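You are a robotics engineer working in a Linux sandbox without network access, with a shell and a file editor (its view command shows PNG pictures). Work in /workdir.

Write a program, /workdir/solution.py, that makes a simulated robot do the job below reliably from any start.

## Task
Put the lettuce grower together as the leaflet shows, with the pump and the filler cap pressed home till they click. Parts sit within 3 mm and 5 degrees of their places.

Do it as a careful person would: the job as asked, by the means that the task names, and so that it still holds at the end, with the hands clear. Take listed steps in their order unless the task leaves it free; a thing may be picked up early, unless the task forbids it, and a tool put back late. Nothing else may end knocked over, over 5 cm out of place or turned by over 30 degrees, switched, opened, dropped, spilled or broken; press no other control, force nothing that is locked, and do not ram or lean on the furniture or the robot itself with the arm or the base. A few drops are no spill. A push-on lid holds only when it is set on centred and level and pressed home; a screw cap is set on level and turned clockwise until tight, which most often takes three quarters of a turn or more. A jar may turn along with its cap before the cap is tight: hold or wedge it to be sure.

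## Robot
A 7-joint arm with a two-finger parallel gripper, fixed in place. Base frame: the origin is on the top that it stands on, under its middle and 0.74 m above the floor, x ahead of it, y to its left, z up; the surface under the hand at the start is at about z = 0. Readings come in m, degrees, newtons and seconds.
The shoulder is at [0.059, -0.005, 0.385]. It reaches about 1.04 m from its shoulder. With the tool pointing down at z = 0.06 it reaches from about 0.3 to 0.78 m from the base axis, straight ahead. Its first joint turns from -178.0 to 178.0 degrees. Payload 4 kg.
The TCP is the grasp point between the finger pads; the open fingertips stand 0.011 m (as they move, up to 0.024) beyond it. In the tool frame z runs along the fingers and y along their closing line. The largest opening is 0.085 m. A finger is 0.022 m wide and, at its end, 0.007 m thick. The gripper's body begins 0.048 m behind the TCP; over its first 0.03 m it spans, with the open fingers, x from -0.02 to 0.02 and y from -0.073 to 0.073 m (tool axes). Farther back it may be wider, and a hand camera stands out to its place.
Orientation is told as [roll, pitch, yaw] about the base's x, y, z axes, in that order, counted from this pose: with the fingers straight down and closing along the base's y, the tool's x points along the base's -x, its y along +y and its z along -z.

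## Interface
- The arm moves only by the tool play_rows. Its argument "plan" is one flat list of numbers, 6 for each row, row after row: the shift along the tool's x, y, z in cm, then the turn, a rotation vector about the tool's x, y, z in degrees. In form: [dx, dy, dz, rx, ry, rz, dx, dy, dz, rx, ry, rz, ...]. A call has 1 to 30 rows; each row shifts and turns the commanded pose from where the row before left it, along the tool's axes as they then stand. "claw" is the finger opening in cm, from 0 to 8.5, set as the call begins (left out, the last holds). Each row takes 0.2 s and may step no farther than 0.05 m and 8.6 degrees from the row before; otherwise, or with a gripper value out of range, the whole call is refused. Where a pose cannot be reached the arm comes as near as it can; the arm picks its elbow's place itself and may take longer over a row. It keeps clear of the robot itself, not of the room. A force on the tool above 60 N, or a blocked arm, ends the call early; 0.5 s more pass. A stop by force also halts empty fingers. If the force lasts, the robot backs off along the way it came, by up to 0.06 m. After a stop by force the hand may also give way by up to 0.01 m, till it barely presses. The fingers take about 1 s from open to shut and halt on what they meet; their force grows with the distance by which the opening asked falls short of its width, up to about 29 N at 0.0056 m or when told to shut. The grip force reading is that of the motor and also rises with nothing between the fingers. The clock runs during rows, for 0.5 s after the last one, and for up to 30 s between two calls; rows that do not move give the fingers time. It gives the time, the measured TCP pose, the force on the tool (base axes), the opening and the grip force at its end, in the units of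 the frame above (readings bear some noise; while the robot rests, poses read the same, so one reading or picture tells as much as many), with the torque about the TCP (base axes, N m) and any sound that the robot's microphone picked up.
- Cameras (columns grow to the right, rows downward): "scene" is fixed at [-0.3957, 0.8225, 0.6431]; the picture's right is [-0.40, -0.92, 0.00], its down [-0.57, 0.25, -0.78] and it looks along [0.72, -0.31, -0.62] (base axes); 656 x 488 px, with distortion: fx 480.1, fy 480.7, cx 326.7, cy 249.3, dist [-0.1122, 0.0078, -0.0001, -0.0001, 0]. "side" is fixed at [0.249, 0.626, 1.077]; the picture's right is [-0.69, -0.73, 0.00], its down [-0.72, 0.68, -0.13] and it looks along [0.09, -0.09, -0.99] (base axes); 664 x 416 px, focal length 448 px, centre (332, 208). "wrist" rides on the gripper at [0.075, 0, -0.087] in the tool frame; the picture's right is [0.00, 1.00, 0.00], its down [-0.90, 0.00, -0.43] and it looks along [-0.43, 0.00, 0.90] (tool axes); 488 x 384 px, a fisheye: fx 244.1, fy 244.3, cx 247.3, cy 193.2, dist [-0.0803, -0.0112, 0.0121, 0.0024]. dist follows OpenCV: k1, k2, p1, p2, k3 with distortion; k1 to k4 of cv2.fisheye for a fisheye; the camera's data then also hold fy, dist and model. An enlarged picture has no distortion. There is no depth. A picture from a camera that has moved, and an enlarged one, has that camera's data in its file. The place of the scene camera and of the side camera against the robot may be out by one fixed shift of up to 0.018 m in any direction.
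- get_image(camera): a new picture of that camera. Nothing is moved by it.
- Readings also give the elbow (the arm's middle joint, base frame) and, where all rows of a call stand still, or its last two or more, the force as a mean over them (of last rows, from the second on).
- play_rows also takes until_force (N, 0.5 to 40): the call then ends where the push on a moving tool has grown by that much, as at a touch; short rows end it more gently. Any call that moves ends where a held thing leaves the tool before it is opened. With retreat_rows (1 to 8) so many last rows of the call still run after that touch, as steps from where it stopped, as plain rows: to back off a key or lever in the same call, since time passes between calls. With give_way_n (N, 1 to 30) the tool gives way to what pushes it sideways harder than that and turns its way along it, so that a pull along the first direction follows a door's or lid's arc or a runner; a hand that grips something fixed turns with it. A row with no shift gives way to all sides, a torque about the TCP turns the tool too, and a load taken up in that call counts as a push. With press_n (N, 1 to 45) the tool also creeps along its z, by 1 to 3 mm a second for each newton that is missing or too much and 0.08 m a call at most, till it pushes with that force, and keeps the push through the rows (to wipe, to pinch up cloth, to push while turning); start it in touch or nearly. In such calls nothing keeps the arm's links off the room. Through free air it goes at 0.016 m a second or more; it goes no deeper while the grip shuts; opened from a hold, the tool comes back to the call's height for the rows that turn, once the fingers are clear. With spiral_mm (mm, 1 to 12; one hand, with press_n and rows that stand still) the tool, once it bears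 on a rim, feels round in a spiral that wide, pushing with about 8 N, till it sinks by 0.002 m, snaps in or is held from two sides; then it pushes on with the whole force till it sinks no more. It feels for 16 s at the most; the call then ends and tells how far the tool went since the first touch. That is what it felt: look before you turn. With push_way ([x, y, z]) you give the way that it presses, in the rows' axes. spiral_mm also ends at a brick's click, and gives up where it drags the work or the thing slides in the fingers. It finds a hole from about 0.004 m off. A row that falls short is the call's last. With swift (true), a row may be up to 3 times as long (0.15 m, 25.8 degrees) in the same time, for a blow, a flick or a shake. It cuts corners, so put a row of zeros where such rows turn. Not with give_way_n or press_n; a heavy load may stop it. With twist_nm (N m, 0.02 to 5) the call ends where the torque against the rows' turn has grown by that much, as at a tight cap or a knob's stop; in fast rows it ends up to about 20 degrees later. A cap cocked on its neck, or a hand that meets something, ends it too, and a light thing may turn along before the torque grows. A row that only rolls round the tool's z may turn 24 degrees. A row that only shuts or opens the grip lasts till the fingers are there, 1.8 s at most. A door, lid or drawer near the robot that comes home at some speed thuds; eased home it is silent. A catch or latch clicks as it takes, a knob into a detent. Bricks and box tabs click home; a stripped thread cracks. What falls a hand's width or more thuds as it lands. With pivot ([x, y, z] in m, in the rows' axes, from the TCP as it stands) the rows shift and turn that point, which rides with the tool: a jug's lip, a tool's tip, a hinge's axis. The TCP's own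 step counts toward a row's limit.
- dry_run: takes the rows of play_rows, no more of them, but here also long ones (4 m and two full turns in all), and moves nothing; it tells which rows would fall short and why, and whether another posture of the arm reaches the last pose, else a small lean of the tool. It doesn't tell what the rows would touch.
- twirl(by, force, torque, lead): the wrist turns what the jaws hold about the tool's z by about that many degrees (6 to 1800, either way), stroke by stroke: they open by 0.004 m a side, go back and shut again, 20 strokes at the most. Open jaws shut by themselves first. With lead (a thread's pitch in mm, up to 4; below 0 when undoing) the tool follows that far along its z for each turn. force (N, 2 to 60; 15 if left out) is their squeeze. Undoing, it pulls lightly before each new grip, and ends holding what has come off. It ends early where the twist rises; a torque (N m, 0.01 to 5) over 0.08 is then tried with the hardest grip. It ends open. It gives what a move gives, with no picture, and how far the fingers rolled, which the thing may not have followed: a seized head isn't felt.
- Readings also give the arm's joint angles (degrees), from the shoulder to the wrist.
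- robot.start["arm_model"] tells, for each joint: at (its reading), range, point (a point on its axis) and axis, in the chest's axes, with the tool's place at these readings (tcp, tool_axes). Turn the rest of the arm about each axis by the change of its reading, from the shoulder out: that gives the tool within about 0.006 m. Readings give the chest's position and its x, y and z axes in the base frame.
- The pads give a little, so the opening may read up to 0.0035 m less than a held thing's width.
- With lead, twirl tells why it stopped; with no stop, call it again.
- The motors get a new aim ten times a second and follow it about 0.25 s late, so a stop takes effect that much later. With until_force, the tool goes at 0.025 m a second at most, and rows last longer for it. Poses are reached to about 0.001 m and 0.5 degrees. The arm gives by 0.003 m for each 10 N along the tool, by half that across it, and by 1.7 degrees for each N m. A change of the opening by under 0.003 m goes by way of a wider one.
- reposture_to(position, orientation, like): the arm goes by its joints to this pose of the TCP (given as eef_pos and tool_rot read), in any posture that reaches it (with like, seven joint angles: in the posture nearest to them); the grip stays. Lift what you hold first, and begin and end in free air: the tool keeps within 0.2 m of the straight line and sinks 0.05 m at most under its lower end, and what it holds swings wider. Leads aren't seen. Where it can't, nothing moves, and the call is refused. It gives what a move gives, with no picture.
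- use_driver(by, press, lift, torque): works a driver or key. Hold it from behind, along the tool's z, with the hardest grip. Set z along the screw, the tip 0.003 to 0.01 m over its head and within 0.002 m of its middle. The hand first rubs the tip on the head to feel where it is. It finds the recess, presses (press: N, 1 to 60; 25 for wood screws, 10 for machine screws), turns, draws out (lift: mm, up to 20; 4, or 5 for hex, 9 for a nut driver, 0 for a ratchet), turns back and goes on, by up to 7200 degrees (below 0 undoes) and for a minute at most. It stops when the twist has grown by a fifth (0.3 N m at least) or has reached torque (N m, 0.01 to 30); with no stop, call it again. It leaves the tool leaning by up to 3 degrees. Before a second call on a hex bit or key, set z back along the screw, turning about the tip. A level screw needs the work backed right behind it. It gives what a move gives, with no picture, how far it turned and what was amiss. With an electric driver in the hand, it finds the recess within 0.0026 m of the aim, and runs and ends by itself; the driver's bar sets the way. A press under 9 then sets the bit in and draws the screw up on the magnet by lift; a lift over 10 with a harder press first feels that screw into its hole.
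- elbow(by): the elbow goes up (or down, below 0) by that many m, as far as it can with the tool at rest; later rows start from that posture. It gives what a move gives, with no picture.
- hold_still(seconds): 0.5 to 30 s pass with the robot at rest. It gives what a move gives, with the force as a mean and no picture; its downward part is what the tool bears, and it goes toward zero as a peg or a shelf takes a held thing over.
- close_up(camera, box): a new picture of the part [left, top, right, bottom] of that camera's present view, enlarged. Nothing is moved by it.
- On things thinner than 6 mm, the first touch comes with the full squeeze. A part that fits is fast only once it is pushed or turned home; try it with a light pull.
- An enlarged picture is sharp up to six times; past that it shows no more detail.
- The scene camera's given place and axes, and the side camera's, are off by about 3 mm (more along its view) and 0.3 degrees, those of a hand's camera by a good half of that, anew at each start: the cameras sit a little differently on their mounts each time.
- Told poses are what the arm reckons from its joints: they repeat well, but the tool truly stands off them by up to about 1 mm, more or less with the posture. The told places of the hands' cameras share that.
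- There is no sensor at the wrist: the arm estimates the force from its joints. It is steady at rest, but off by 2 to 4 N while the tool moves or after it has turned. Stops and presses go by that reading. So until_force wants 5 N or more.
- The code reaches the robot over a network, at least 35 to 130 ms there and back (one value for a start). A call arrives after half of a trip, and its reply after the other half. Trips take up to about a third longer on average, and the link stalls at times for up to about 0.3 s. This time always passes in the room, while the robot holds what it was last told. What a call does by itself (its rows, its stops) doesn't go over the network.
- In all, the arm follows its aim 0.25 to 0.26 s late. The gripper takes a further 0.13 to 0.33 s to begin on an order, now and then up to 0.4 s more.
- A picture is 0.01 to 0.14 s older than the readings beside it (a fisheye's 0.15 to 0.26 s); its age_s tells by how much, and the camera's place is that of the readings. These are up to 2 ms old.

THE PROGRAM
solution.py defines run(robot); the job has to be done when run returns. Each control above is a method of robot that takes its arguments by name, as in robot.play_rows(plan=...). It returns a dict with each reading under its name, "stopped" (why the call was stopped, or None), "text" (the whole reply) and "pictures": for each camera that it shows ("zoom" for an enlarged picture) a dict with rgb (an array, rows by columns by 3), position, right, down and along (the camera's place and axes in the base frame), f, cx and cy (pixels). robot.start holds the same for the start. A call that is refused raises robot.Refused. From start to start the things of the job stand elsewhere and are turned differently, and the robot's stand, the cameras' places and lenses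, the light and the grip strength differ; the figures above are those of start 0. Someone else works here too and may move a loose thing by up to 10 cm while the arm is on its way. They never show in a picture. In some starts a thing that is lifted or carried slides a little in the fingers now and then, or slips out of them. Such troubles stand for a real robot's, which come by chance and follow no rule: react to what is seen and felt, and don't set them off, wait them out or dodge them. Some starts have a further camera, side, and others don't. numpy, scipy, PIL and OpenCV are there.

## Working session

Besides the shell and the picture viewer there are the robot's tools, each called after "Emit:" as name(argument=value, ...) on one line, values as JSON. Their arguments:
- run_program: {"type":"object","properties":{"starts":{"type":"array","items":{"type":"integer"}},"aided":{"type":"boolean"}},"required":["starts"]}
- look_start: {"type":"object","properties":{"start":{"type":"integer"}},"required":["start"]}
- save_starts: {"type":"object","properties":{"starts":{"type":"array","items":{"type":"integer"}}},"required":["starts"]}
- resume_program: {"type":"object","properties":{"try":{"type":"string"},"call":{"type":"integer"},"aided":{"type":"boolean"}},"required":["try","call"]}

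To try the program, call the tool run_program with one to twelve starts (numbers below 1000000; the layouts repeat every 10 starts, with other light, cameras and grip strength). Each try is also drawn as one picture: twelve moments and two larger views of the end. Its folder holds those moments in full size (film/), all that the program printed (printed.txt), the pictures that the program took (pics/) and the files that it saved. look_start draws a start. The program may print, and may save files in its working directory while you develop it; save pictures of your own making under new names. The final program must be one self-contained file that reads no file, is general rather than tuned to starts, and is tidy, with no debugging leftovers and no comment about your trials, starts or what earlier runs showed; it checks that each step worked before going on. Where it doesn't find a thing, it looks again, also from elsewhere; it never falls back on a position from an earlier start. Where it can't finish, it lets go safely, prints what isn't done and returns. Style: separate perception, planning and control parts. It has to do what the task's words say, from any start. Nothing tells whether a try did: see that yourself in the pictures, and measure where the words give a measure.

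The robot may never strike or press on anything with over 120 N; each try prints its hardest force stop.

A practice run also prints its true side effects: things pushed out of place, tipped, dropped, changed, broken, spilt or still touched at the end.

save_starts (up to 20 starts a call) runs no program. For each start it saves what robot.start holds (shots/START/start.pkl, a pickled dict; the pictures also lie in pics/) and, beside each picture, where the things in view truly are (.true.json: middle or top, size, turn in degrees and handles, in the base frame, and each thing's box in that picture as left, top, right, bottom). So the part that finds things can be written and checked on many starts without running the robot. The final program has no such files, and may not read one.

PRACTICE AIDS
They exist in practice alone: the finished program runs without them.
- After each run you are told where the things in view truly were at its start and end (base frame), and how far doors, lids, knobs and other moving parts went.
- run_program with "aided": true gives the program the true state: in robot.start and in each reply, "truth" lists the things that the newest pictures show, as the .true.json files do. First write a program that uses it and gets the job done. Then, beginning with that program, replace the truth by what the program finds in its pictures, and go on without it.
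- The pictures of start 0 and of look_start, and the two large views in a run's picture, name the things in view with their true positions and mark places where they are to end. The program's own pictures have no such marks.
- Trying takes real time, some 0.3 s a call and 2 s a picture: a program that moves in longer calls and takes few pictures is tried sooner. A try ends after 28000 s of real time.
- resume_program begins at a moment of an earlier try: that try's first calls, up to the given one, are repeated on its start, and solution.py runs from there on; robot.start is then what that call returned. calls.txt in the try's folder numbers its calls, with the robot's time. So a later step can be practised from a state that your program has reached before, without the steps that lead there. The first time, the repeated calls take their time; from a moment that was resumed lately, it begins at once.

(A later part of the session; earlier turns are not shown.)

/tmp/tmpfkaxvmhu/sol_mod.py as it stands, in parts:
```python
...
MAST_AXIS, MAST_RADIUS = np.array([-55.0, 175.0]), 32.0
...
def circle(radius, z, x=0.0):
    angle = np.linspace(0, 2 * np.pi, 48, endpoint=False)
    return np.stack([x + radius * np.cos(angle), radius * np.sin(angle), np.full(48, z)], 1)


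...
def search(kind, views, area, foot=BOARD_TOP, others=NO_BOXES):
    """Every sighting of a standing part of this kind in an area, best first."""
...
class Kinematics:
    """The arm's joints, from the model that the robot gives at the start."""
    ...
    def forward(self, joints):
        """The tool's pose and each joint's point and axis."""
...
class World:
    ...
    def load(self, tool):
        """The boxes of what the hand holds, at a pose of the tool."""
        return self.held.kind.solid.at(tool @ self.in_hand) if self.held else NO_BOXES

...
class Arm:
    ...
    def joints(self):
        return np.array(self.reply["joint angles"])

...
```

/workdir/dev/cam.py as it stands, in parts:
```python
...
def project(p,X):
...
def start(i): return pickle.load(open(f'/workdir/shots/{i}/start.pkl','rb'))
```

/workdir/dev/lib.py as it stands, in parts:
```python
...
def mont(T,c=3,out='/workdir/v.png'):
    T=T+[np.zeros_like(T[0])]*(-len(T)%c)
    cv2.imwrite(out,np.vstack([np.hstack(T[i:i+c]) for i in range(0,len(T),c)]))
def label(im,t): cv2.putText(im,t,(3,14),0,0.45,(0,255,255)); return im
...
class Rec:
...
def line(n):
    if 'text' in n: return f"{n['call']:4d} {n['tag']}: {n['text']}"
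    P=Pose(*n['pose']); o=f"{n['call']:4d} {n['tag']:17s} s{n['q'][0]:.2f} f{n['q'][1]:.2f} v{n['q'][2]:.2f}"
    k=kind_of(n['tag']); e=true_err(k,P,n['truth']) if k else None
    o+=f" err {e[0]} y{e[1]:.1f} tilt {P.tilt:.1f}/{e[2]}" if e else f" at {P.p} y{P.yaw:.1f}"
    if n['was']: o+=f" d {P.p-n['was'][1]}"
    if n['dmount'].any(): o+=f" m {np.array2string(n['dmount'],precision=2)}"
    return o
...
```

```bash
cd /workdir; cat dev/cam.py | head -40; ls shots; cat runs/059_start24121/pics/000_side.json; cat runs/059_start24121/pics/000_scene.json; python3 - <<'E'
import pickle,glob,numpy as np
for i in range(20):
    s=pickle.load(open(f'shots/{i}/start.pkl','rb'))
    print(i,s['eef_pos'],s['joint angles'],s['chest position'],np.round(s['arm_model']['point'][0],3),list(s['pictures']))
E
```

```text
import numpy as np, cv2, pickle
def project(p,X):
    d=np.asarray(X,float)-p['position']
    x=d@p['right'];y=d@p['down'];z=d@p['along']
    k=p.get('dist')
    if p.get('model')=='fisheye':
        r=np.hypot(x,y)+1e-12; t=np.arctan2(r,z); t2=t*t
        s=t*(1+t2*(k[0]+t2*(k[1]+t2*(k[2]+t2*k[3]))))/r
        a,b=x*s,y*s
    else:
        a,b=x/z,y/z
        if k is not None:
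            r2=a*a+b*b; s=1+r2*(k[0]+r2*(k[1]+r2*k[4]))
            a,b=a*s+2*k[2]*a*b+k[3]*(r2+2*a*a), b*s+k[2]*(r2+2*b*b)+2*k[3]*a*b
    return np.stack([p['cx']-.5+p['f']*a,p['cy']-.5+p.get('fy',p['f'])*b],-1)
def ortho(p,x0,x1,y0,y1,z,res):
    xs=np.arange(x0,x1,res); ys=np.arange(y1,y0,-res)
    X,Y=np.meshgrid(xs,ys)
    uv=project(p,np.stack([X,Y,np.full_like(X,z)],-1)).astype(np.float32)
    return cv2.remap(np.ascontiguousarray(p['rgb'][...,::-1]),uv[...,0],uv[...,1],cv2.INTER_CUBIC)
def grid(im,x0,x1,y0,y1,res,step):
    im=im.copy()
    for x in np.arange(np.ceil(x0/step)*step,x1,step):
        u=int(round((x-x0)/res)); cv2.line(im,(u,0),(u,im.shape[0]),(0,255,255),1); cv2.putText(im,f'{x:.2f}',(u+2,12),0,0.4,(255,255,255))
    for y in np.arange(np.ceil(y0/step)*step,y1,step):
        v=int(round((y1-y)/res)); cv2.line(im,(0,v),(im.shape[1],v),(0,255,255),1); cv2.putText(im,f'{y:.2f}',(2,v-2),0,0.4,(255,255,255))
    return im
def start(i): return pickle.load(open(f'/workdir/shots/{i}/start.pkl','rb'))
0
1
10
11
12
13
14
15
16
17
18
19
2
3
4
5
6
7
8
9
{"position": [0.6927, 0.4212, 1.0207], "right": [-0.4355, 0.9002, 0.0], "down": [0.8617, 0.4169, -0.2894], "along": [-0.2606, -0.1261, -0.9572], "f": 392.4, "cx": 332.0, "cy": 208.0, "age_s": 0.02}{"position": [0.0141, 0.8122, 0.8842], "right": [-0.711, -0.7032, 0.0], "down": [-0.5719, 0.5783, -0.5819], "along": [0.4092, -0.4137, -0.8133], "f": 484.4, "cx": 326.7, "cy": 249.3, "fy": 485.0, "dist": [-0.1122, 0.0078, -0.0001, -0.0001, 0], "model": "radial", "age_s": 0.048}0 [0.4173, 0.15, 0.3168] [-12.2, 23.2, -47.5, 103.5, 19.3, 61.8, 137.8] [-0.0, 0.0, 0.3847] [ 0.06   0.    -0.128] ['scene', 'wrist', 'side']
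1 [0.3175, 0.3862, 0.264] [50.4, 29.7, -8.6, 95.1, 5.2, 55.6, 119.1] [0.0, 0.0001, 0.3849] [ 0.06   0.    -0.128] ['scene', 'wrist', 'side']
2 [0.401, 0.3031, 0.315] [33.5, 25.4, -11.6, 91.9, 5.5, 63.3, 133.5] [-0.0, 0.0, 0.3847] [ 0.06   0.    -0.128] ['scene', 'wrist', 'side']
3 [0.4669, 0.2781, 0.3309] [21.8, 30.0, -19.9, 82.5, 10.5, 69.3, 137.0] [-0.0001, 0.0001, 0.3847] [ 0.06   0.    -0.128] ['scene', 'wrist', 'side']
4 [0.4484, 0.1025, 0.3727] [-23.7, 23.0, -54.1, 94.5, 19.4, 72.5, 145.9] [0.0002, 0.0, 0.3848] [ 0.06   0.    -0.128] ['scene', 'wrist', 'side']
5 [0.4362, 0.2536, 0.2682] [18.1, 30.0, -23.4, 96.4, 13.8, 56.5, 133.6] [-0.0, 0.0, 0.3849] [ 0.06   0.    -0.128] ['scene', 'wrist', 'side']
6 [0.0995, 0.4485, 0.3458] [80.4, 22.6, -6.3, 89.7, 2.6, 67.9, 92.8] [-0.0, -0.0001, 0.3849] [ 0.06   0.    -0.128] ['scene', 'wrist', 'side']
7 [0.3312, 0.3831, 0.3014] [50.2, 27.5, -6.4, 90.8, 3.3, 62.0, 122.5] [-0.0001, 0.0, 0.3849] [ 0.06   0.    -0.128] ['scene', 'wrist', 'side']
8 [0.3143, 0.4433, 0.296] [55.0, 33.0, -8.3, 82.5, 4.9, 64.9, 115.9] [0.0, -0.0, 0.3847] [ 0.06   0.    -0.128] ['scene', 'wrist', 'side']
9 [0.3267, 0.433, 0.323] [53.8, 31.1, -7.2, 80.3, 4.0, 68.7, 118.6] [0.0001, 0.0, 0.3848] [ 0.06   0.    -0.128] ['scene', 'wrist', 'side']
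10 [0.3563, 0.2699, 0.3324] [32.9, 17.5, -12.0, 100.4, 4.0, 62.5, 133.8] [0.0, 0.0002, 0.3845] [ 0.06   0.    -0.128] ['scene', 'wrist', 'side']
11 [0.513, 0.2991, 0.294] [26.3, 37.6, -12.6, 75.1, 8.2, 68.3, 140.7] [-0.0002, -0.0001, 0.3848] [ 0.06   0.    -0.128] ['scene', 'wrist', 'side']
12 [0.5139, 0.1765, 0.3202] [-3.1, 34.1, -40.3, 84.3, 22.7, 69.9, 139.8] [0.0001, 0.0002, 0.3847] [ 0.06   0.    -0.128] ['scene', 'wrist', 'side']
13 [0.5396, 0.0662, 0.2923] [-26.1, 43.8, -61.2, 87.5, 39.5, 72.3, 139.4] [0.0001, -0.0001, 0.3848] [ 0.06   0.    -0.128] ['scene', 'wrist', 'side']
14 [0.5722, -0.0351, 0.2699] [24.9, 41.6, 51.2, 85.8, -33.8, 68.9, -148.4] [0.0001, 0.0, 0.3848] [ 0.06   0.    -0.128] ['scene', 'wrist', 'side']
15 [0.2751, 0.4682, 0.2977] [60.5, 33.4, -7.7, 81.3, 4.7, 65.6, 111.1] [-0.0001, 0.0, 0.3848] [ 0.06   0.    -0.128] ['scene', 'wrist', 'side']
16 [0.4298, 0.2765, 0.3734] [25.2, 23.7, -17.1, 83.8, 7.1, 73.7, 137.1] [0.0, 0.0001, 0.3848] [ 0.06   0.    -0.128] ['scene', 'wrist', 'side']
17 [0.4868, 0.1356, 0.3545] [-10.7, 27.5, -43.1, 88.3, 19.4, 71.9, 144.9] [-0.0001, -0.0001, 0.3848] [ 0.06   0.    -0.128] ['scene', 'wrist', 'side']
18 [0.4706, 0.2715, 0.367] [24.4, 27.7, -14.3, 78.4, 6.7, 74.7, 141.0] [0.0001, -0.0001, 0.3847] [ 0.06   0.    -0.128] ['scene', 'wrist', 'side']
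19 [0.0155, 0.4594, 0.2775] [88.7, 28.5, -9.8, 94.5, 5.5, 57.5, 79.7] [0.0, -0.0001, 0.3848] [ 0.06   0.    -0.128] ['scene', 'wrist', 'side']
```

```bash
cd /workdir; cat > dev/mast.py <<'E'
from lib import *
import cam,glob
T=[]
def draw(p,rgb,name):
    im=np.ascontiguousarray(rgb); 
    p={k:(np.array(v) if isinstance(v,list) else v) for k,v in p.items()}
    k=3
    c=cam.project(p,np.array([-.0,.12,.15]))
    im=cv2.warpAffine(np.clip((im/255.)**.55*255,0,255).astype(np.uint8),np.array([[k,0,-c[0]*k+220],[0,k,-c[1]*k+220]]),(440,440),flags=cv2.INTER_CUBIC)
    for z in (100,200,300,400,500,600):
        pts=circle(MAST_RADIUS,z)+np.append(MAST_AXIS,0)
        for u in (cam.project(p,pts/1000)-c)*k+220: cv2.circle(im,(int(u[0]),int(u[1])),0,(0,255,255),-1)
    for q in [(-92,-122),(122,-122),(122,222),(-92,222)]:
        u=(cam.project(p,np.array([*q,100])/1000)-c)*k+220; cv2.circle(im,(int(u[0]),int(u[1])),3,(255,0,255),-1)
    T.append(label(im,name))
d='/workdir/runs/059_start24121/pics/000_'
draw(json.load(open(d+'side.json')),cv2.imread(d+'side.png'),'24121')
for i in (1,6,19,13,11):
    s=cam.start(i); p=s['pictures']['side']; draw({k:v for k,v in p.items() if k!='rgb'},p['rgb'][...,::-1],str(i))
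mont(T,3)
E
cd dev; python3 mast.py
```

```text
(no output)
```

View /workdir/v.png

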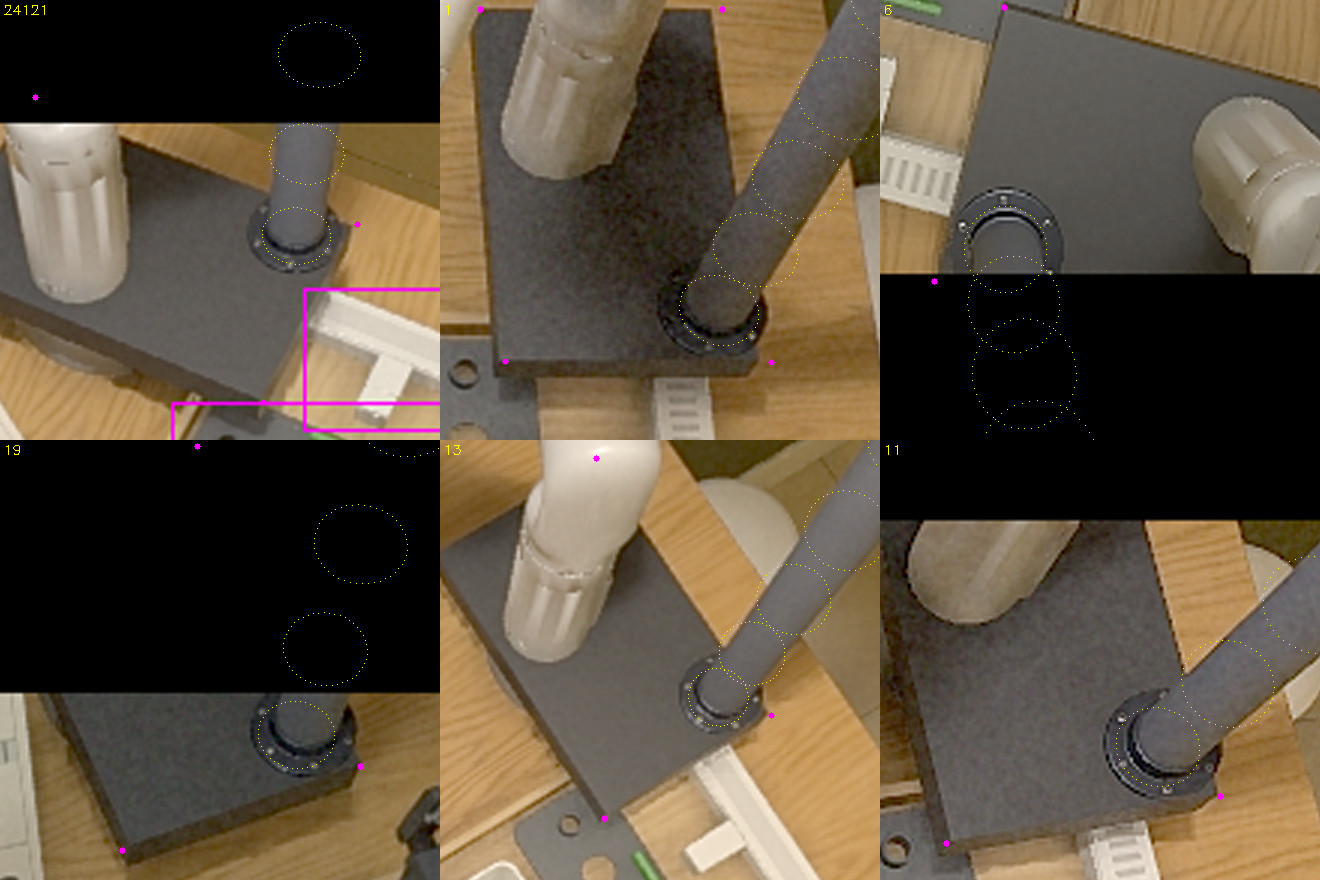

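```bash
cd /workdir/dev; cat > mast2.py <<'E'
from lib import *
import glob
rows=[]
for f in sorted(glob.glob('/workdir/runs/*/rec.pkl')):
    try: d=pickle.load(open(f,'rb'))
    except Exception as e: continue
    run=f.split('/')[-2]
    for i,(n,kw,rep) in enumerate(d['calls']):
        if 'joint angles' in rep:
            rows.append((run,i,n,rep['joint angles'],rep.get('elbow'),rep['eef_pos'],rep['tool_rot'],str(rep.get('stopped'))))
    rows.append((run,-1,'start',d['start']['joint angles'],d['start'].get('elbow'),d['start']['eef_pos'],d['start']['tool_rot'],'start'))
pickle.dump(rows,open('/tmp/joints.pkl','wb'))
print(len(rows))
E
python3 mast2.py; cat > mast3.py <<'E'
from lib import *
import cam
rows=pickle.load(open('/tmp/joints.pkl','rb'))
K=Kinematics(cam.start(0))
import collections
print(collections.Counter(''.join(c for c in r[7] if not c.isdigit())[:90] for r in rows))
out=[]
for r in rows:
    j=np.array(r[3]); t,P,A=K.forward(j)
    seg=[np.linalg.norm(np.linspace(P[a],P[b],12)[:,:2]-MAST_AXIS,axis=1).min()-32 for a,b in((1,3),(3,5),(5,6))]
    out.append((min(seg),seg,r,P))
for o in out:
    if 'near' in o[2][7]: print('BLOCK',o[2][:2],np.array(o[2][3]),np.array(o[1]),o[3][3],o[3][5])
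out.sort(key=lambda o:o[1][0])
seen=set()
for o in out[:400]:
    key=(o[2][0],tuple(np.round(np.array(o[2][3])[:3]/6)))
    if key in seen: continue
    seen.add(key)
    print(o[2][:2],np.array(o[2][3]),np.array(o[1]),o[3][3],o[3][5],o[2][7][:30])
    if len(seen)>30: break
E
python3 mast3.py
```

```text
16220
Counter({'None': 15264, 'stopped in row : the force on the tool changed by as much as was asked; the commanded pose': 850, 'start': 83, 'stopped in row : the held thing left the tool; the commanded pose is now the measured one': 10, "stopped in row : the arm was blocked (arm near the robot's body); the commanded pose is no": 7, 'stopped in row : the arm was blocked; the commanded pose is now the measured one': 4, 'stopped in row : it sank and bears again, or is held from two sides; the commanded pose is': 1, 'stopped in row : the force on the tool passed its limit at  N (the readings are from after': 1})
BLOCK ('058_start24121', 1) [87.2 22.7 -5.2 86.9  2.1 70.4 87.3] [ 96.9  95.  270. ] [ 73.2 161.3 773.2] [ 52.5 457.2 668.4]
BLOCK ('058_start24121', 5) [87.  22.7 -5.4 86.9  2.2 70.4 87.2] [ 97.5  95.6 270.1] [ 73.8 161.3 773.2] [ 53.  457.1 668.5]
BLOCK ('058_start24121', 9) [86.7 22.5 -5.9 86.7  2.4 70.7 87.1] [ 98.4  96.1 269.2] [ 74.5 159.8 773.8] [ 52.7 456.3 671.3]
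BLOCK ('058_start24121', 23) [82.3 20.2 14.4 93.  -5.2 67.7 31.6] [111.3 111.3 312.3] [ 85.1 144.7 779.1] [193.7 413.9 658.1]
BLOCK ('058_start24121', 35) [82.6 21.  17.7 91.8 -6.8 68.  33.3] [110.3 110.3 324.8] [ 85.1 150.6 776.9] [209.4 414.6 659.7]
BLOCK ('058_start24121', 47) [83.5 18.2 11.1 95.5 -3.5 66.3 30.1] [110.3 110.3 288.1] [ 80.4 131.1 784.1] [165.8 406.7 659.2]
BLOCK ('058_start24121', 59) [ 85.3  14.5   3.6 100.5  -0.7  64.9  27. ] [114.8 104.8 237.2] [ 73.9 104.9 792. ] [110.  387.7 659.2]
('016_start22', -1) [ 95.8  26.9 -13.2  87.9   6.5  65.9  69.7] [ 70.2  67.2 249. ] [ 46.3 188.6 760.7] [-59.5 456.  633.2] start
('024_start22', -1) [ 95.8  26.9 -13.2  87.9   6.5  65.9  69.7] [ 70.2  67.2 249. ] [ 46.3 188.6 760.7] [-59.5 456.  633.2] start
('025_start22', -1) [ 95.8  26.9 -13.2  87.9   6.5  65.9  69.7] [ 70.2  67.2 249. ] [ 46.3 188.6 760.7] [-59.5 456.  633.2] start
('026_start22', -1) [ 95.8  26.9 -13.2  87.9   6.5  65.9  69.7] [ 70.2  67.2 249. ] [ 46.3 188.6 760.7] [-59.5 456.  633.2] start
('020_start29', 225) [ 96.1  73.3 -58.2  72.   57.7  57.4  24.4] [ 70.5 207.1 351.9] [ 25.5 400.1 510.9] [-245.2  508.5  393. ] None
('020_start29', 223) [ 96.2  68.8 -60.8  69.4  53.5  64.1  27.1] [ 70.6 196.9 357.5] [ 26.3 389.  542.1] [-248.9  512.8  453.4] None
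('025_start22', 3) [ 96.5  38.6 -67.9  69.2  35.3  93.5  53.3] [ 70.7  80.2 247.9] [ 40.  257.3 717.3] [-250.2  376.5  739.2] None
('026_start22', 4) [ 96.5  38.7 -68.2  69.2  35.6  93.6  53.1] [ 70.7  80.5 247.9] [ 40.  257.9 716.8] [-250.7  375.9  739.4] None
('048_start75', 3) [ 96.4  38.4 -67.9  69.4  35.4  93.2  53.2] [ 71.   79.4 247.3] [ 40.6 256.2 718.2] [-249.7  375.2  739.7] None
('048_start65', 5) [ 96.4  38.5 -67.9  69.4  35.3  93.2  53.4] [ 71.   79.9 247.7] [ 40.5 256.8 717.7] [-249.8  375.8  739. ] None
('024_start22', 2) [ 96.4  38.3 -68.   69.6  35.4  93.2  53. ] [ 71.   78.7 246.4] [ 40.7 255.6 718.6] [-250.1  373.6  739.9] None
('026_start22', 102) [ 95.7  58.  -45.5  31.6  37.7  98.   15.3] [ 71.7 166.5 423.1] [ 31.9 353.4 611.6] [-118.1  625.7  659.4] None
('031_start41', 269) [155.2  25.4  23.4  86.  -10.1  71.   32.1] [ 73.   66.6 244.2] [-103.4   81.9  763.8] [-300.5  303.4  659.1] None
('020_start29', 218) [ 95.2  74.8 -56.3  42.7  50.8  71.2  20.7] [ 73.3 212.6 446.3] [ 31.4 403.8 500.2] [-172.   638.8  451.7] None
('029_start32', 380) [94.8 45.1 11.5 81.  -9.8 54.8  7.7] [ 73.5 123.9 367.3] [ 40.3 298.3 680.9] [ 74.5 552.7 499.2] None
('037_start49', 95) [ 95.5  61.1 -58.2  48.7  47.8  88.4 -21.3] [ 73.6 177.4 398.5] [ 33.2 364.9 592.9] [-193.1  583.3  588.9] None
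('044_start52', 162) [ 95.3  59.6 -64.3  38.6  52.   99.6   7.9] [ 74.3 173.4 400.5] [ 35.6 359.4 602.6] [-166.7  593.6  658.5] None
('044_start52', 110) [ 95.1  58.1 -61.1  40.5  48.6  97.8   8.3] [ 74.5 169.  396.2] [ 37.  353.7 611.9] [-166.8  588.5  659.1] None
('030_start40', 370) [ 95.   57.9 -60.9  40.7  48.4  97.3   8.2] [ 74.8 168.6 395.6] [ 37.7 352.9 613.1] [-166.1  587.9  660. ] None
('037_start49', 267) [ 95.2  62.9 -64.3  46.6  53.4  91.7 -22.8] [ 74.8 184.  402. ] [ 35.1 371.3 581.6] [-194.1  586.1  596.8] None
('024_start22', 165) [ 94.2  76.9 -22.8  44.3  48.4  95.3  33.1] [ 75.5 218.6 410.4] [ 35.7 408.6 482.6] [-74.6 665.6 338.8] None
('024_start22', 164) [ 94.1  75.  -23.2  44.5  48.3  96.9  33.8] [ 75.8 215.8 410.9] [ 36.7 405.2 496.2] [-75.2 666.2 360.9] None
('043_start49', 36) [ 93.8  58.4  -7.9  88.4  12.6  34.1 -48.5] [ 77.3 174.5 318.7] [ 41.5 357.5 606.1] [-19.4 523.9 346.2] stopped in row 8: the force on
('051_start79', 572) [ 93.5  54.4 -13.8 104.1  28.6  24.3 -38.6] [ 77.6 161.5 238.4] [ 44.6 340.9 631. ] [-41.1 445.  346.8] stopped in row 8: the force on
('029_start32', 256) [  93.2   71.9  -16.6   75.3   70.5   73.7 -147.9] [ 78.5 212.7 352.3] [ 43.2 399.1 517.3] [-59.  559.3 266.7] None
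('043_start49', 38) [ 93.   51.8  -9.1  88.8  11.6  40.3 -47.6] [ 79. 154. 318.] [ 48.  329.9 645.8] [-18.4 523.1 406.7] None
('044_start52', 270) [ 94.   61.2 -71.9  40.2  58.2 101.2   6.1] [ 79.  182.9 396.8] [ 44.1 365.7 592.8] [-167.1  589.2  658.5] None
('048_start69', -1) [92.9 27.4 -8.3 87.2  4.2 65.8 78. ] [ 79.5  80.  267.9] [ 55.6 192.8 758.8] [-10.6 471.9 629.8] start
('044_start52', 378) [ 93.8  64.5 -82.8  39.4  68.2 105.3   3.9] [ 79.5 193.8 398.2] [ 45.8 377.  571.6] [-167.8  590.5  659.3] None
('043_start49', 34) [ 92.8  52.4  -9.4  88.8  11.9  39.8 -47.7] [ 79.7 156.8 318.2] [ 49.  332.6 642.4] [-18.2 523.3 401.5] None
('029_start32', 257) [  92.8   73.1  -17.4   74.6   71.4   74.1 -148.3] [ 79.8 216.3 353.2] [ 45.8 401.9 509. ] [-58.9 560.2 258.2] stopped in row 9: the force on
```

```bash
cd /workdir/dev; cat > mast4.py <<'E'
from lib import *
import cam,glob
rows=pickle.load(open('/tmp/joints.pkl','rb'))
B=[r for r in rows if 'near' in r[7]]
for b in (B[0],B[3],B[6]):
    print('BLOCK',b[:2],np.array(b[3]),np.array(b[4])*1000)
    L=sorted([r for r in rows if 'near' not in r[7] and '24121' not in r[0]],key=lambda r:np.linalg.norm((np.array(r[3])-b[3])[:4]*(1,1,.4,.4)))
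    seen=set()
    for r in L:
        if r[0] in seen: continue
        seen.add(r[0]); print('   ',r[:2],np.array(r[3]),np.array(r[4])*1000,r[7][:20])
        if len(seen)>6: break
for i in range(20):
    s=cam.start(i); print(i,np.array(s['pictures']['scene']['position'])*1000,np.array(s['pictures']['side']['position'])*1000)
r=Rec('058_start24121')
for i in (1,5,9,13,23,35,47,59): print(r.calls[i][2]['text'][:600].replace('\n',' | '),'\n',np.array(r.calls[i][1]['plan']).reshape(-1,6)[:3])
E
python3 mast4.py
```

```text
BLOCK ('058_start24121', 1) [87.2 22.7 -5.2 86.9  2.1 70.4 87.3] [ 73.1 161.2 772.9]
    ('048_start69', -1) [92.9 27.4 -8.3 87.2  4.2 65.8 78. ] [ 55.9 193.  759.1] start
    ('055_start9100', -1) [89.9 29.2 -7.3 80.4  3.8 70.6 82.5] [ 65.9 205.1 752.1] start
    ('023_start21', 150) [ 85.8  27.4 -19.6  82.9   9.6  71.2  18.6] [ 79.9 191.  759. ] None
    ('020_start29', -1) [79.4 21.4 -6.9 86.9  2.6 71.9 93.4] [ 93.9 148.9 776.9] start
    ('016_start22', 2) [ 91.7  26.2 -19.6  84.8   9.   70.6  67.6] [ 60.  183.9 763. ] None
    ('044_start52', -1) [81.5 27.9 -9.5 96.4  5.3 56.  87.1] [ 94.2 193.1 757.2] start
    ('021_start30', 1) [79.  25.7 -4.4 83.8  2.1 70.4 96.3] [100.1 178.1 763.9] None
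BLOCK ('058_start24121', 23) [82.3 20.2 14.4 93.  -5.2 67.7 31.6] [ 84.9 145.  778.9]
    ('020_start29', -1) [79.4 21.4 -6.9 86.9  2.6 71.9 93.4] [ 93.9 148.9 776.9] start
    ('058_start26123', -1) [ 74.7  19.2  -3.2  91.8   1.1  69.  101.9] [102.  131.9 782.2] start
    ('021_start30', 1) [79.  25.7 -4.4 83.8  2.1 70.4 96.3] [100.1 178.1 763.9] None
    ('051_start76', -1) [ 74.9  20.7  -4.1  89.    1.5  70.4 100.9] [104.1 141.9 779. ] start
    ('044_start52', -1) [81.5 27.9 -9.5 96.4  5.3 56.  87.1] [ 94.2 193.1 757.2] start
    ('048_start74', 7) [ 82.9  12.3  -7.  103.7   2.   64.1  24.2] [ 75.9  86.9 795.9] None
    ('058_start30127', 9) [ 85.   11.5  -4.1 104.4   1.   64.2  24.9] [ 73.1  82.9 796.9] None
BLOCK ('058_start24121', 59) [ 85.3  14.5   3.6 100.5  -0.7  64.9  27. ] [ 73.9 105.  792. ]
    ('058_start30127', 9) [ 85.   11.5  -4.1 104.4   1.   64.2  24.9] [ 73.1  82.9 796.9] None
    ('048_start64', 7) [ 84.8  11.3  -4.3 104.7   0.9  64.1  25. ] [ 73.  81. 798.] None
    ('048_start74', 7) [ 82.9  12.3  -7.  103.7   2.   64.1  24.2] [ 75.9  86.9 795.9] None
    ('031_start43', 7) [ 82.9  11.6  -6.9 104.3   1.7  64.2  24.1] [ 76.   83.  796.9] None
    ('022_start21', 7) [ 83.1  11.1  -6.1 105.    1.4  63.7  24.5] [ 75.   78.9 798. ] None
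    ('026_start21', 7) [ 83.   11.1  -6.2 105.1   1.5  63.7  24.5] [ 75.   78.9 798. ] None
    ('023_start21', 7) [ 82.8  11.1  -6.4 105.1   1.5  63.7  24.5] [ 75.   78.9 798. ] None
0 [-395.7  822.5  643.1] [ 249.  626. 1077.]
1 [1100.7  273.6  673.3] [ 367.   822.4 1347.2]
2 [-435.9 1194.   915.9] [ 292.9  689.4 1071. ]
3 [-163.9 1137.5 1020.3] [ 385.   597.5 1068.1]
4 [-434.5  538.3 1153.8] [ 621.1  498.  1038.7]
5 [900.4 725.5 790.9] [ 369.6  725.  1387.5]
6 [1070.8  960.9  997.4] [ 281.9  321.9 1093.6]
7 [-215.6  816.5  704.8] [ 427.9  588.7 1054. ]
8 [ 965.7  890.9 1133.9] [ 356.3  676.3 1034.5]
9 [-160.  1017.2  764.7] [ 233.7  843.3 1393.6]
10 [847.9 783.9 841.8] [ 475.3  817.6 1390. ]
11 [ -48.9 1007.   646.1] [ 512.9  524.8 1059.6]
12 [1001.9  702.7  700.3] [ 243.   598.9 1085.9]
13 [-123.4  764.9  846.8] [ 466.2  367.6 1100.8]
14 [997.4 548.7 755.6] [ 293.4  361.4 1088.4]
15 [938.9 638.4 803.3] [ 407.5  523.2 1077.1]
16 [-369.5  623.8  660. ] [ 371.1  623.6 1049.1]
17 [-305.8  751.5  651.7] [ 605.1  554.4 1027.3]
18 [908.7 677.8 813.3] [ 473.8  663.6 1399.8]
19 [-120.8  975.2  829. ] [ 427.9  743.9 1049.2]
time_s: 1.8 | eef_pos: [0.0523, 0.4572, 0.359] | tool_rot: [0.1, 0.0, 0.0] | contact_force: [0.9, -0.4, -1.1] | wrist_torque: [0.12, 0.18, -0.08] | width: 0.085 | finger_force: 0.1 | joint angles: [87.2, 22.7, -5.2, 86.9, 2.1, 70.4, 87.3] | elbow: [0.0731, 0.1612, 0.7729] | joints allow a turn about the tool's z of: [0.0, -140.0] | chest position: [0.0001, 0.0, 0.3848] | chest axes: [[1.0, 0.0, 0.0], [0.0, 1.0, 0.0], [0.0, 0.0, 1.0]] | stops so far: 1 | stopped in row 1: the arm was blocked (arm near the robot's body); the commanded pose is now the measured one 
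 [[ 0.   0.  -3.6  0.   0.   0. ]
 [ 0.   0.  -3.6  0.   0.   0. ]
 [ 0.   0.   0.   0.   0.   0. ]]
time_s: 4.0 | eef_pos: [0.0523, 0.4572, 0.359] | tool_rot: [0.1, 0.0, 0.0] | contact_force: [-0.5, -0.9, 0.2] | wrist_torque: [0.13, -0.03, -0.08] | width: 0.085 | finger_force: 0.1 | joint angles: [87.0, 22.7, -5.4, 86.9, 2.2, 70.4, 87.2] | elbow: [0.074, 0.161, 0.773] | joints allow a turn about the tool's z of: [0.0, -140.0] | chest position: [0.0001, 0.0, 0.3848] | chest axes: [[1.0, 0.0, 0.0], [0.0, 1.0, 0.0], [0.0, 0.0, 1.0]] | stops so far: 2 | stopped in row 1: the arm was blocked (arm near the robot's body); the commanded pose is now the measured one 
 [[ 0.   0.  -3.5  0.   0.   0. ]
 [ 0.   0.  -3.5  0.   0.   0. ]
 [ 0.   0.   0.   0.   0.   0. ]]
time_s: 6.2 | eef_pos: [0.0523, 0.4573, 0.3613] | tool_rot: [0.2, 0.0, 0.1] | contact_force: [-0.4, 0.0, 0.4] | wrist_torque: [-0.11, 0.02, -0.13] | width: 0.085 | finger_force: 0.2 | joint angles: [86.7, 22.5, -5.9, 86.7, 2.4, 70.7, 87.1] | elbow: [0.0749, 0.1601, 0.7739] | joints allow a turn about the tool's z of: [0.0, -140.0] | chest position: [0.0001, 0.0, 0.3848] | chest axes: [[1.0, 0.0, 0.0], [0.0, 1.0, 0.0], [0.0, 0.0, 1.0]] | stops so far: 3 | stopped in row 2: the arm was blocked (arm near the robot's body); the commanded pose is now the measured one 
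 [[ 0.   0.  -3.5  0.   0.   0. ]
 [ 0.   0.  -3.5  0.   0.   0. ]
 [ 0.   0.   0.   0.   0.   0. ]]
time_s: 9.3 | eef_pos: [0.0644, 0.4866, 0.4284] | tool_rot: [-0.2, 0.0, -9.9] | contact_force: [0.2, -2.0, -0.1] | mean force: [0.32, -1.7, 0.34] | wrist_torque: [0.36, 0.22, 0.0] | width: 0.085 | finger_force: 0.0 | joint angles: [86.4, 24.7, -4.8, 70.8, 1.9, 84.8, 79.2] | elbow: [0.077, 0.1747, 0.7669] | joints allow a turn about the tool's z of: [110.0, -140.0] | the forearm leant on something, up to 9 N | chest position: [0.0001, 0.0, 0.3848] | chest axes: [[1.0, 0.0, 0.0], [0.0, 1.0, 0.0], [0.0, 0.0, 1.0]] | stops so far: 3 
 [[ 0.   0.  -3.4  0.   0.   0. ]
 [ 0.   0.  -3.4  0.   0.   0. ]
 [ 0.   0.   0.   0.   0.   0. ]]
time_s: 25.0 | eef_pos: [0.1938, 0.4122, 0.349] | tool_rot: [0.0, -0.3, -81.6] | contact_force: [-0.3, -3.7, 3.2] | wrist_torque: [0.9, 0.56, 0.12] | width: 0.085 | finger_force: 0.1 | joint angles: [82.3, 20.2, 14.4, 93.0, -5.2, 67.7, 31.6] | elbow: [0.0849, 0.145, 0.7789] | joints allow a turn about the tool's z of: [20.0, -210.0] | chest position: [0.0001, 0.0, 0.3848] | chest axes: [[1.0, 0.0, 0.0], [0.0, 1.0, 0.0], [0.0, 0.0, 1.0]] | stops so far: 4 | stopped in row 9: the arm was blocked (arm near the robot's body); the commanded pose is now the measured one 
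 [[ 0.1 -3.   0.   0.   0.  -3. ]
 [ 0.  -2.9  0.   0.   0.  -3. ]
 [ 0.  -2.9  0.   0.   0.  -3. ]]
time_s: 40.3 | eef_pos: [0.2092, 0.4156, 0.3499] | tool_rot: [0.0, 0.2, -83.2] | contact_force: [0.0, -4.7, 3.7] | wrist_torque: [1.02, 0.51, 0.17] | width: 0.085 | finger_force: 0.0 | joint angles: [82.6, 21.0, 17.7, 91.8, -6.8, 68.0, 33.3] | elbow: [0.0851, 0.1511, 0.7768] | joints allow a turn about the tool's z of: [110.0, -210.0] | chest position: [0.0001, 0.0, 0.3848] | chest axes: [[1.0, 0.0, 0.0], [0.0, 1.0, 0.0], [0.0, 0.0, 1.0]] | stops so far: 5 | stopped in row 8: the arm was blocked (arm near the robot's body); the commanded pose is now the measured one 
 [[ 0.1 -3.   0.   0.   0.  -3. ]
 [ 0.  -2.9  0.   0.   0.  -3. ]
 [ 0.  -2.9  0.   0.   0.  -3. ]]
time_s: 55.7 | eef_pos: [0.1676, 0.4078, 0.3496] | tool_rot: [0.3, 0.1, -78.4] | contact_force: [-0.5, -4.7, 4.0] | wrist_torque: [0.89, 0.56, -0.01] | width: 0.085 | finger_force: 0.1 | joint angles: [83.5, 18.2, 11.1, 95.5, -3.5, 66.3, 30.1] | elbow: [0.081, 0.131, 0.784] | joints allow a turn about the tool's z of: [0.0, -210.0] | chest position: [0.0001, 0.0, 0.3848] | chest axes: [[1.0, 0.0, 0.0], [0.0, 1.0, 0.0], [0.0, 0.0, 1.0]] | stops so far: 6 | stopped in row 10: the arm was blocked (arm near the robot's body); the commanded pose is now the measured one 
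 [[ 0.1 -3.   0.   0.   0.  -3. ]
 [ 0.  -2.9  0.   0.   0.  -3. ]
 [ 0.  -2.9  0.   0.   0.  -3. ]]
time_s: 72.1 | eef_pos: [0.1115, 0.3883, 0.3499] | tool_rot: [0.3, 0.0, -71.5] | contact_force: [-0.4, -3.8, 3.9] | wrist_torque: [0.81, 0.56, -0.04] | width: 0.085 | finger_force: 0.0 | joint angles: [85.3, 14.5, 3.6, 100.5, -0.7, 64.9, 27.0] | elbow: [0.0739, 0.105, 0.792] | joints allow a turn about the tool's z of: [0.0, -160.0] | chest position: [0.0001, 0.0, 0.3848] | chest axes: [[1.0, 0.0, 0.0], [0.0, 1.0, 0.0], [0.0, 0.0, 1.0]] | stops so far: 7 | stopped in row 12: the arm was blocked (arm near the robot's body); the commanded pose is now the measured one 
 [[ 0.1 -3.   0.   0.   0.  -3. ]
 [ 0.  -2.9  0.   0.   0.  -3. ]
 [ 0.  -2.9  0.   0.   0.  -3. ]]
```

View /workdir/runs/058_start24121/film.png

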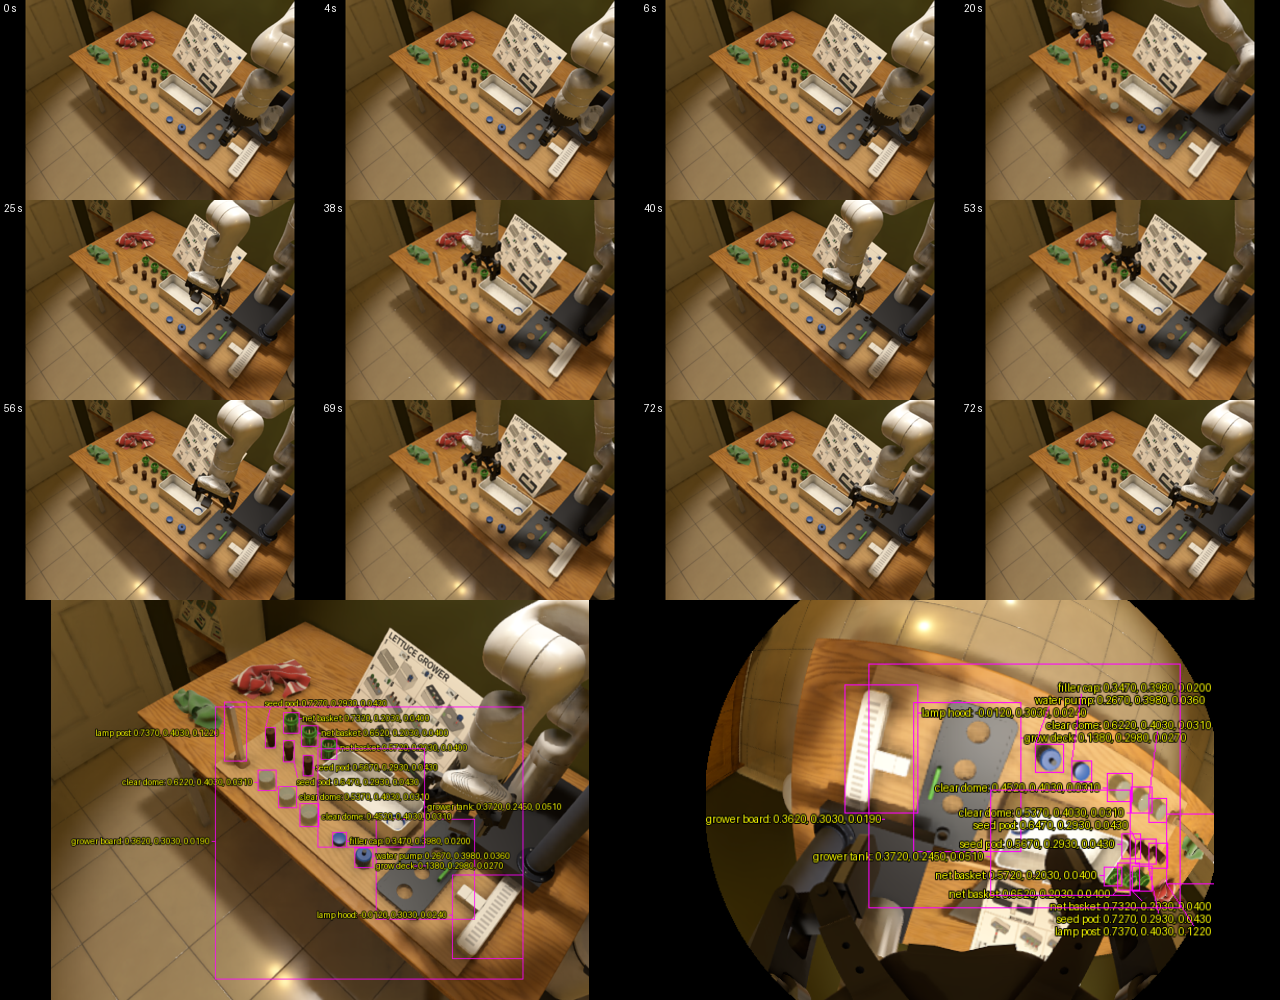

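```bash
cd /workdir/dev; cat > mast5.py <<'E'
from lib import *
import glob,re
for f in sorted(glob.glob('/workdir/runs/*/rec.pkl')):
    d=pickle.load(open(f,'rb'))
    for i,(n,kw,rep) in enumerate(d['calls']):
        t=rep.get('text','')
        m=re.search(r'[^\n]*(leant|near the rob)[^\n]*',t)
        if m: print(f.split('/')[-2],i,n,np.array(rep['joint angles']),np.array(rep['eef_pos'])*1000,m.group(0)[:70],np.array(d['start']['pictures']['scene']['position'])*1000 if 'scene' in d['start'].get('pictures',{}) else '')
E
python3 mast5.py
```

```text
058_start24121 1 play_rows [87.2 22.7 -5.2 86.9  2.1 70.4 87.3] [ 52.3 457.2 359. ] stopped in row 1: the arm was blocked (arm near the robot's body); the [ 14.1 812.2 884.2]
058_start24121 5 play_rows [87.  22.7 -5.4 86.9  2.2 70.4 87.2] [ 52.3 457.2 359. ] stopped in row 1: the arm was blocked (arm near the robot's body); the [ 14.1 812.2 884.2]
058_start24121 9 play_rows [86.7 22.5 -5.9 86.7  2.4 70.7 87.1] [ 52.3 457.3 361.3] stopped in row 2: the arm was blocked (arm near the robot's body); the [ 14.1 812.2 884.2]
058_start24121 13 play_rows [86.4 24.7 -4.8 70.8  1.9 84.8 79.2] [ 64.4 486.6 428.4] the forearm leant on something, up to 9 N [ 14.1 812.2 884.2]
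058_start24121 23 play_rows [82.3 20.2 14.4 93.  -5.2 67.7 31.6] [193.8 412.2 349. ] stopped in row 9: the arm was blocked (arm near the robot's body); the [ 14.1 812.2 884.2]
058_start24121 35 play_rows [82.6 21.  17.7 91.8 -6.8 68.  33.3] [209.2 415.6 349.9] stopped in row 8: the arm was blocked (arm near the robot's body); the [ 14.1 812.2 884.2]
058_start24121 47 play_rows [83.5 18.2 11.1 95.5 -3.5 66.3 30.1] [167.6 407.8 349.6] stopped in row 10: the arm was blocked (arm near the robot's body); th [ 14.1 812.2 884.2]
058_start24121 59 play_rows [ 85.3  14.5   3.6 100.5  -0.7  64.9  27. ] [111.5 388.3 349.9] stopped in row 12: the arm was blocked (arm near the robot's body); th [ 14.1 812.2 884.2]
```

```bash
cd /workdir/dev; cat > mast6.py <<'E'
from lib import *
import cam,glob
res=[]
for f in sorted(glob.glob('/workdir/shots/*/pics/000_s*.json')+glob.glob('/workdir/runs/*/pics/000_s*.json')):
    if 'true' in f: continue
    p=json.load(open(f)); p={k:(np.array(v) if isinstance(v,list) else v) for k,v in p.items()}
    im=cv2.imread(f[:-5]+'.png')
    if im is None: continue
    zs=np.arange(100,1300,20); X=np.array([[-.055,.175,z/1000] for z in zs]); uv=cam.project(p,X)
    d=X-p['position']
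    ok=(uv>0).all(1)&(uv[:,0]<im.shape[1])&(uv[:,1]<im.shape[0])&(d@p['along']/np.linalg.norm(d,axis=1)>.6)
    if ok.any(): res.append((zs[ok].max(),f,p))
res.sort(key=lambda r:-r[0])
seen=set();T=[]
for z,f,p in res:
    k=tuple(p['position'].round(3))
    if k in seen: continue
    seen.add(k); print(z,f)
    im=cv2.imread(f[:-5]+'.png'); im=np.clip((im/255.)**.6*255,0,255).astype(np.uint8)
    for zz in range(400,1100,100):
        u=cam.project(p,np.array([-.055,.175,zz/1000])); cv2.putText(im,str(zz),(int(u[0]),int(u[1])),0,.35,(0,255,255))
    T.append(cv2.resize(im,(600,400)))
    if len(T)==4: break
mont(T,2)
E
python3 mast6.py
```

```text
880 /workdir/runs/054_start1092/pics/000_scene.json
880 /workdir/shots/4/pics/000_scene.json
720 /workdir/runs/056_start19116/pics/000_scene.json
720 /workdir/runs/057_start29126/pics/000_scene.json
```

View /workdir/v.png

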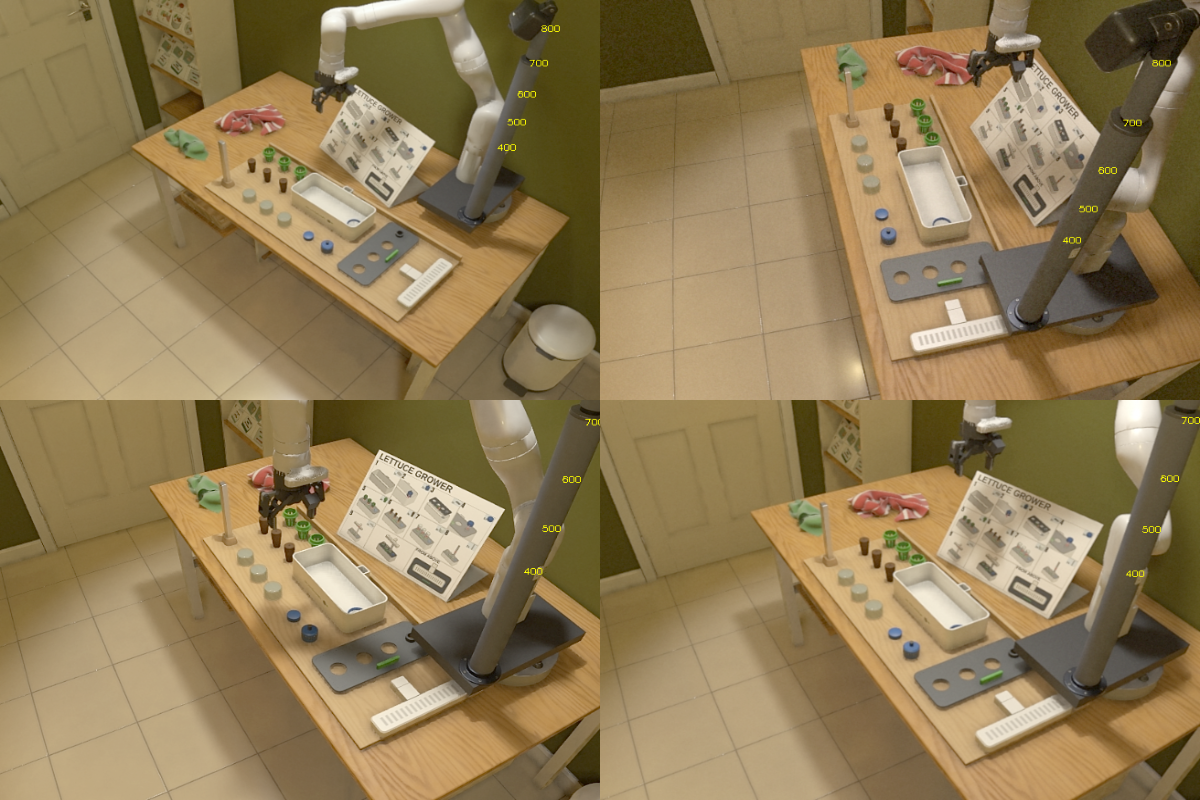

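```bash
cd /workdir/dev; cat > mast7.py <<'E'
from lib import *
import cam,glob
T=[]
for f in ('/workdir/runs/054_start1092/pics/000_scene.json','/workdir/shots/4/pics/000_scene.json'):
    p=json.load(open(f)); p={k:(np.array(v) if isinstance(v,list) else v) for k,v in p.items()}
    print(p['position'])
    im=cv2.imread(f[:-5]+'.png'); im=np.clip((im/255.)**.45*255,0,255).astype(np.uint8)
    c0=np.array([-.03,.175,.82]); c=cam.project(p,c0); k=600/(0.3*p['f']/np.linalg.norm(c0-p['position']))
    im=cv2.warpAffine(im,np.array([[k,0,-c[0]*k+300],[0,k,-c[1]*k+300]]),(600,600),flags=cv2.INTER_CUBIC)
    P=lambda X:tuple(((cam.project(p,np.array(X)/1000)-c)*k+300).astype(int).tolist())
    for zz in range(700,950,50):
        cv2.circle(im,P((-55,175,zz)),2,(0,255,255),-1); cv2.putText(im,str(zz),P((-55,175,zz)),0,.4,(0,255,255))
    cv2.line(im,P((-55,175,850)),P((45,175,850)),(0,0,255)); cv2.line(im,P((-55,175,850)),P((-55,275,850)),(0,255,0))
    T.append(im)
mont(T,2)
E
python3 mast7.py; cat resume.py | head -30; cat ../build.sh
```

```text
[-0.4  1.4  1.4]
[-0.4  0.5  1.2]

# resume helper: restores the world from the recorded try whose readings match robot.start
def resume(job):
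    import glob
    start = job.arm.robot.start
    if start['time_s'] < 1: return
    for run in RESUMED:
        d = pickle.load(open(glob.glob(f'/workdir/runs/{run}*/rec.pkl')[0], 'rb'))
        for n in d['notes']:
            q = [c[2] for c in d['calls'][:n['call']] if 'eef_pos' in c[2]]
            if q and n['tag'].startswith(RESUME_TAG) and np.allclose(q[-1]['joint angles'], start['joint angles'], atol=0.25):
                _restore(job, n['snap']); w = job.world; w.surveyed = True
                for p in w.parts: p.clicked = True
                print('resumed', run, n['call']); return
    raise RuntimeError('no snapshot')
RESUMED = ['048_start69', '048_start65', '048_start70']; RESUME_TAG = ('refind',)
#!/bin/sh
# ./build.sh shim [exp] -> dev build; ./build.sh -> final (notes stripped)
cd /workdir
cat src/a_kit.py src/b_perception.py src/c_planning.py src/d_control.py > solution.py
if [ -z "$1" ]; then sed -i '/^ *note(/d' solution.py; fi
for f in "$@"; do cat dev/$f.py >> solution.py; done
python3 -m py_compile solution.py
```

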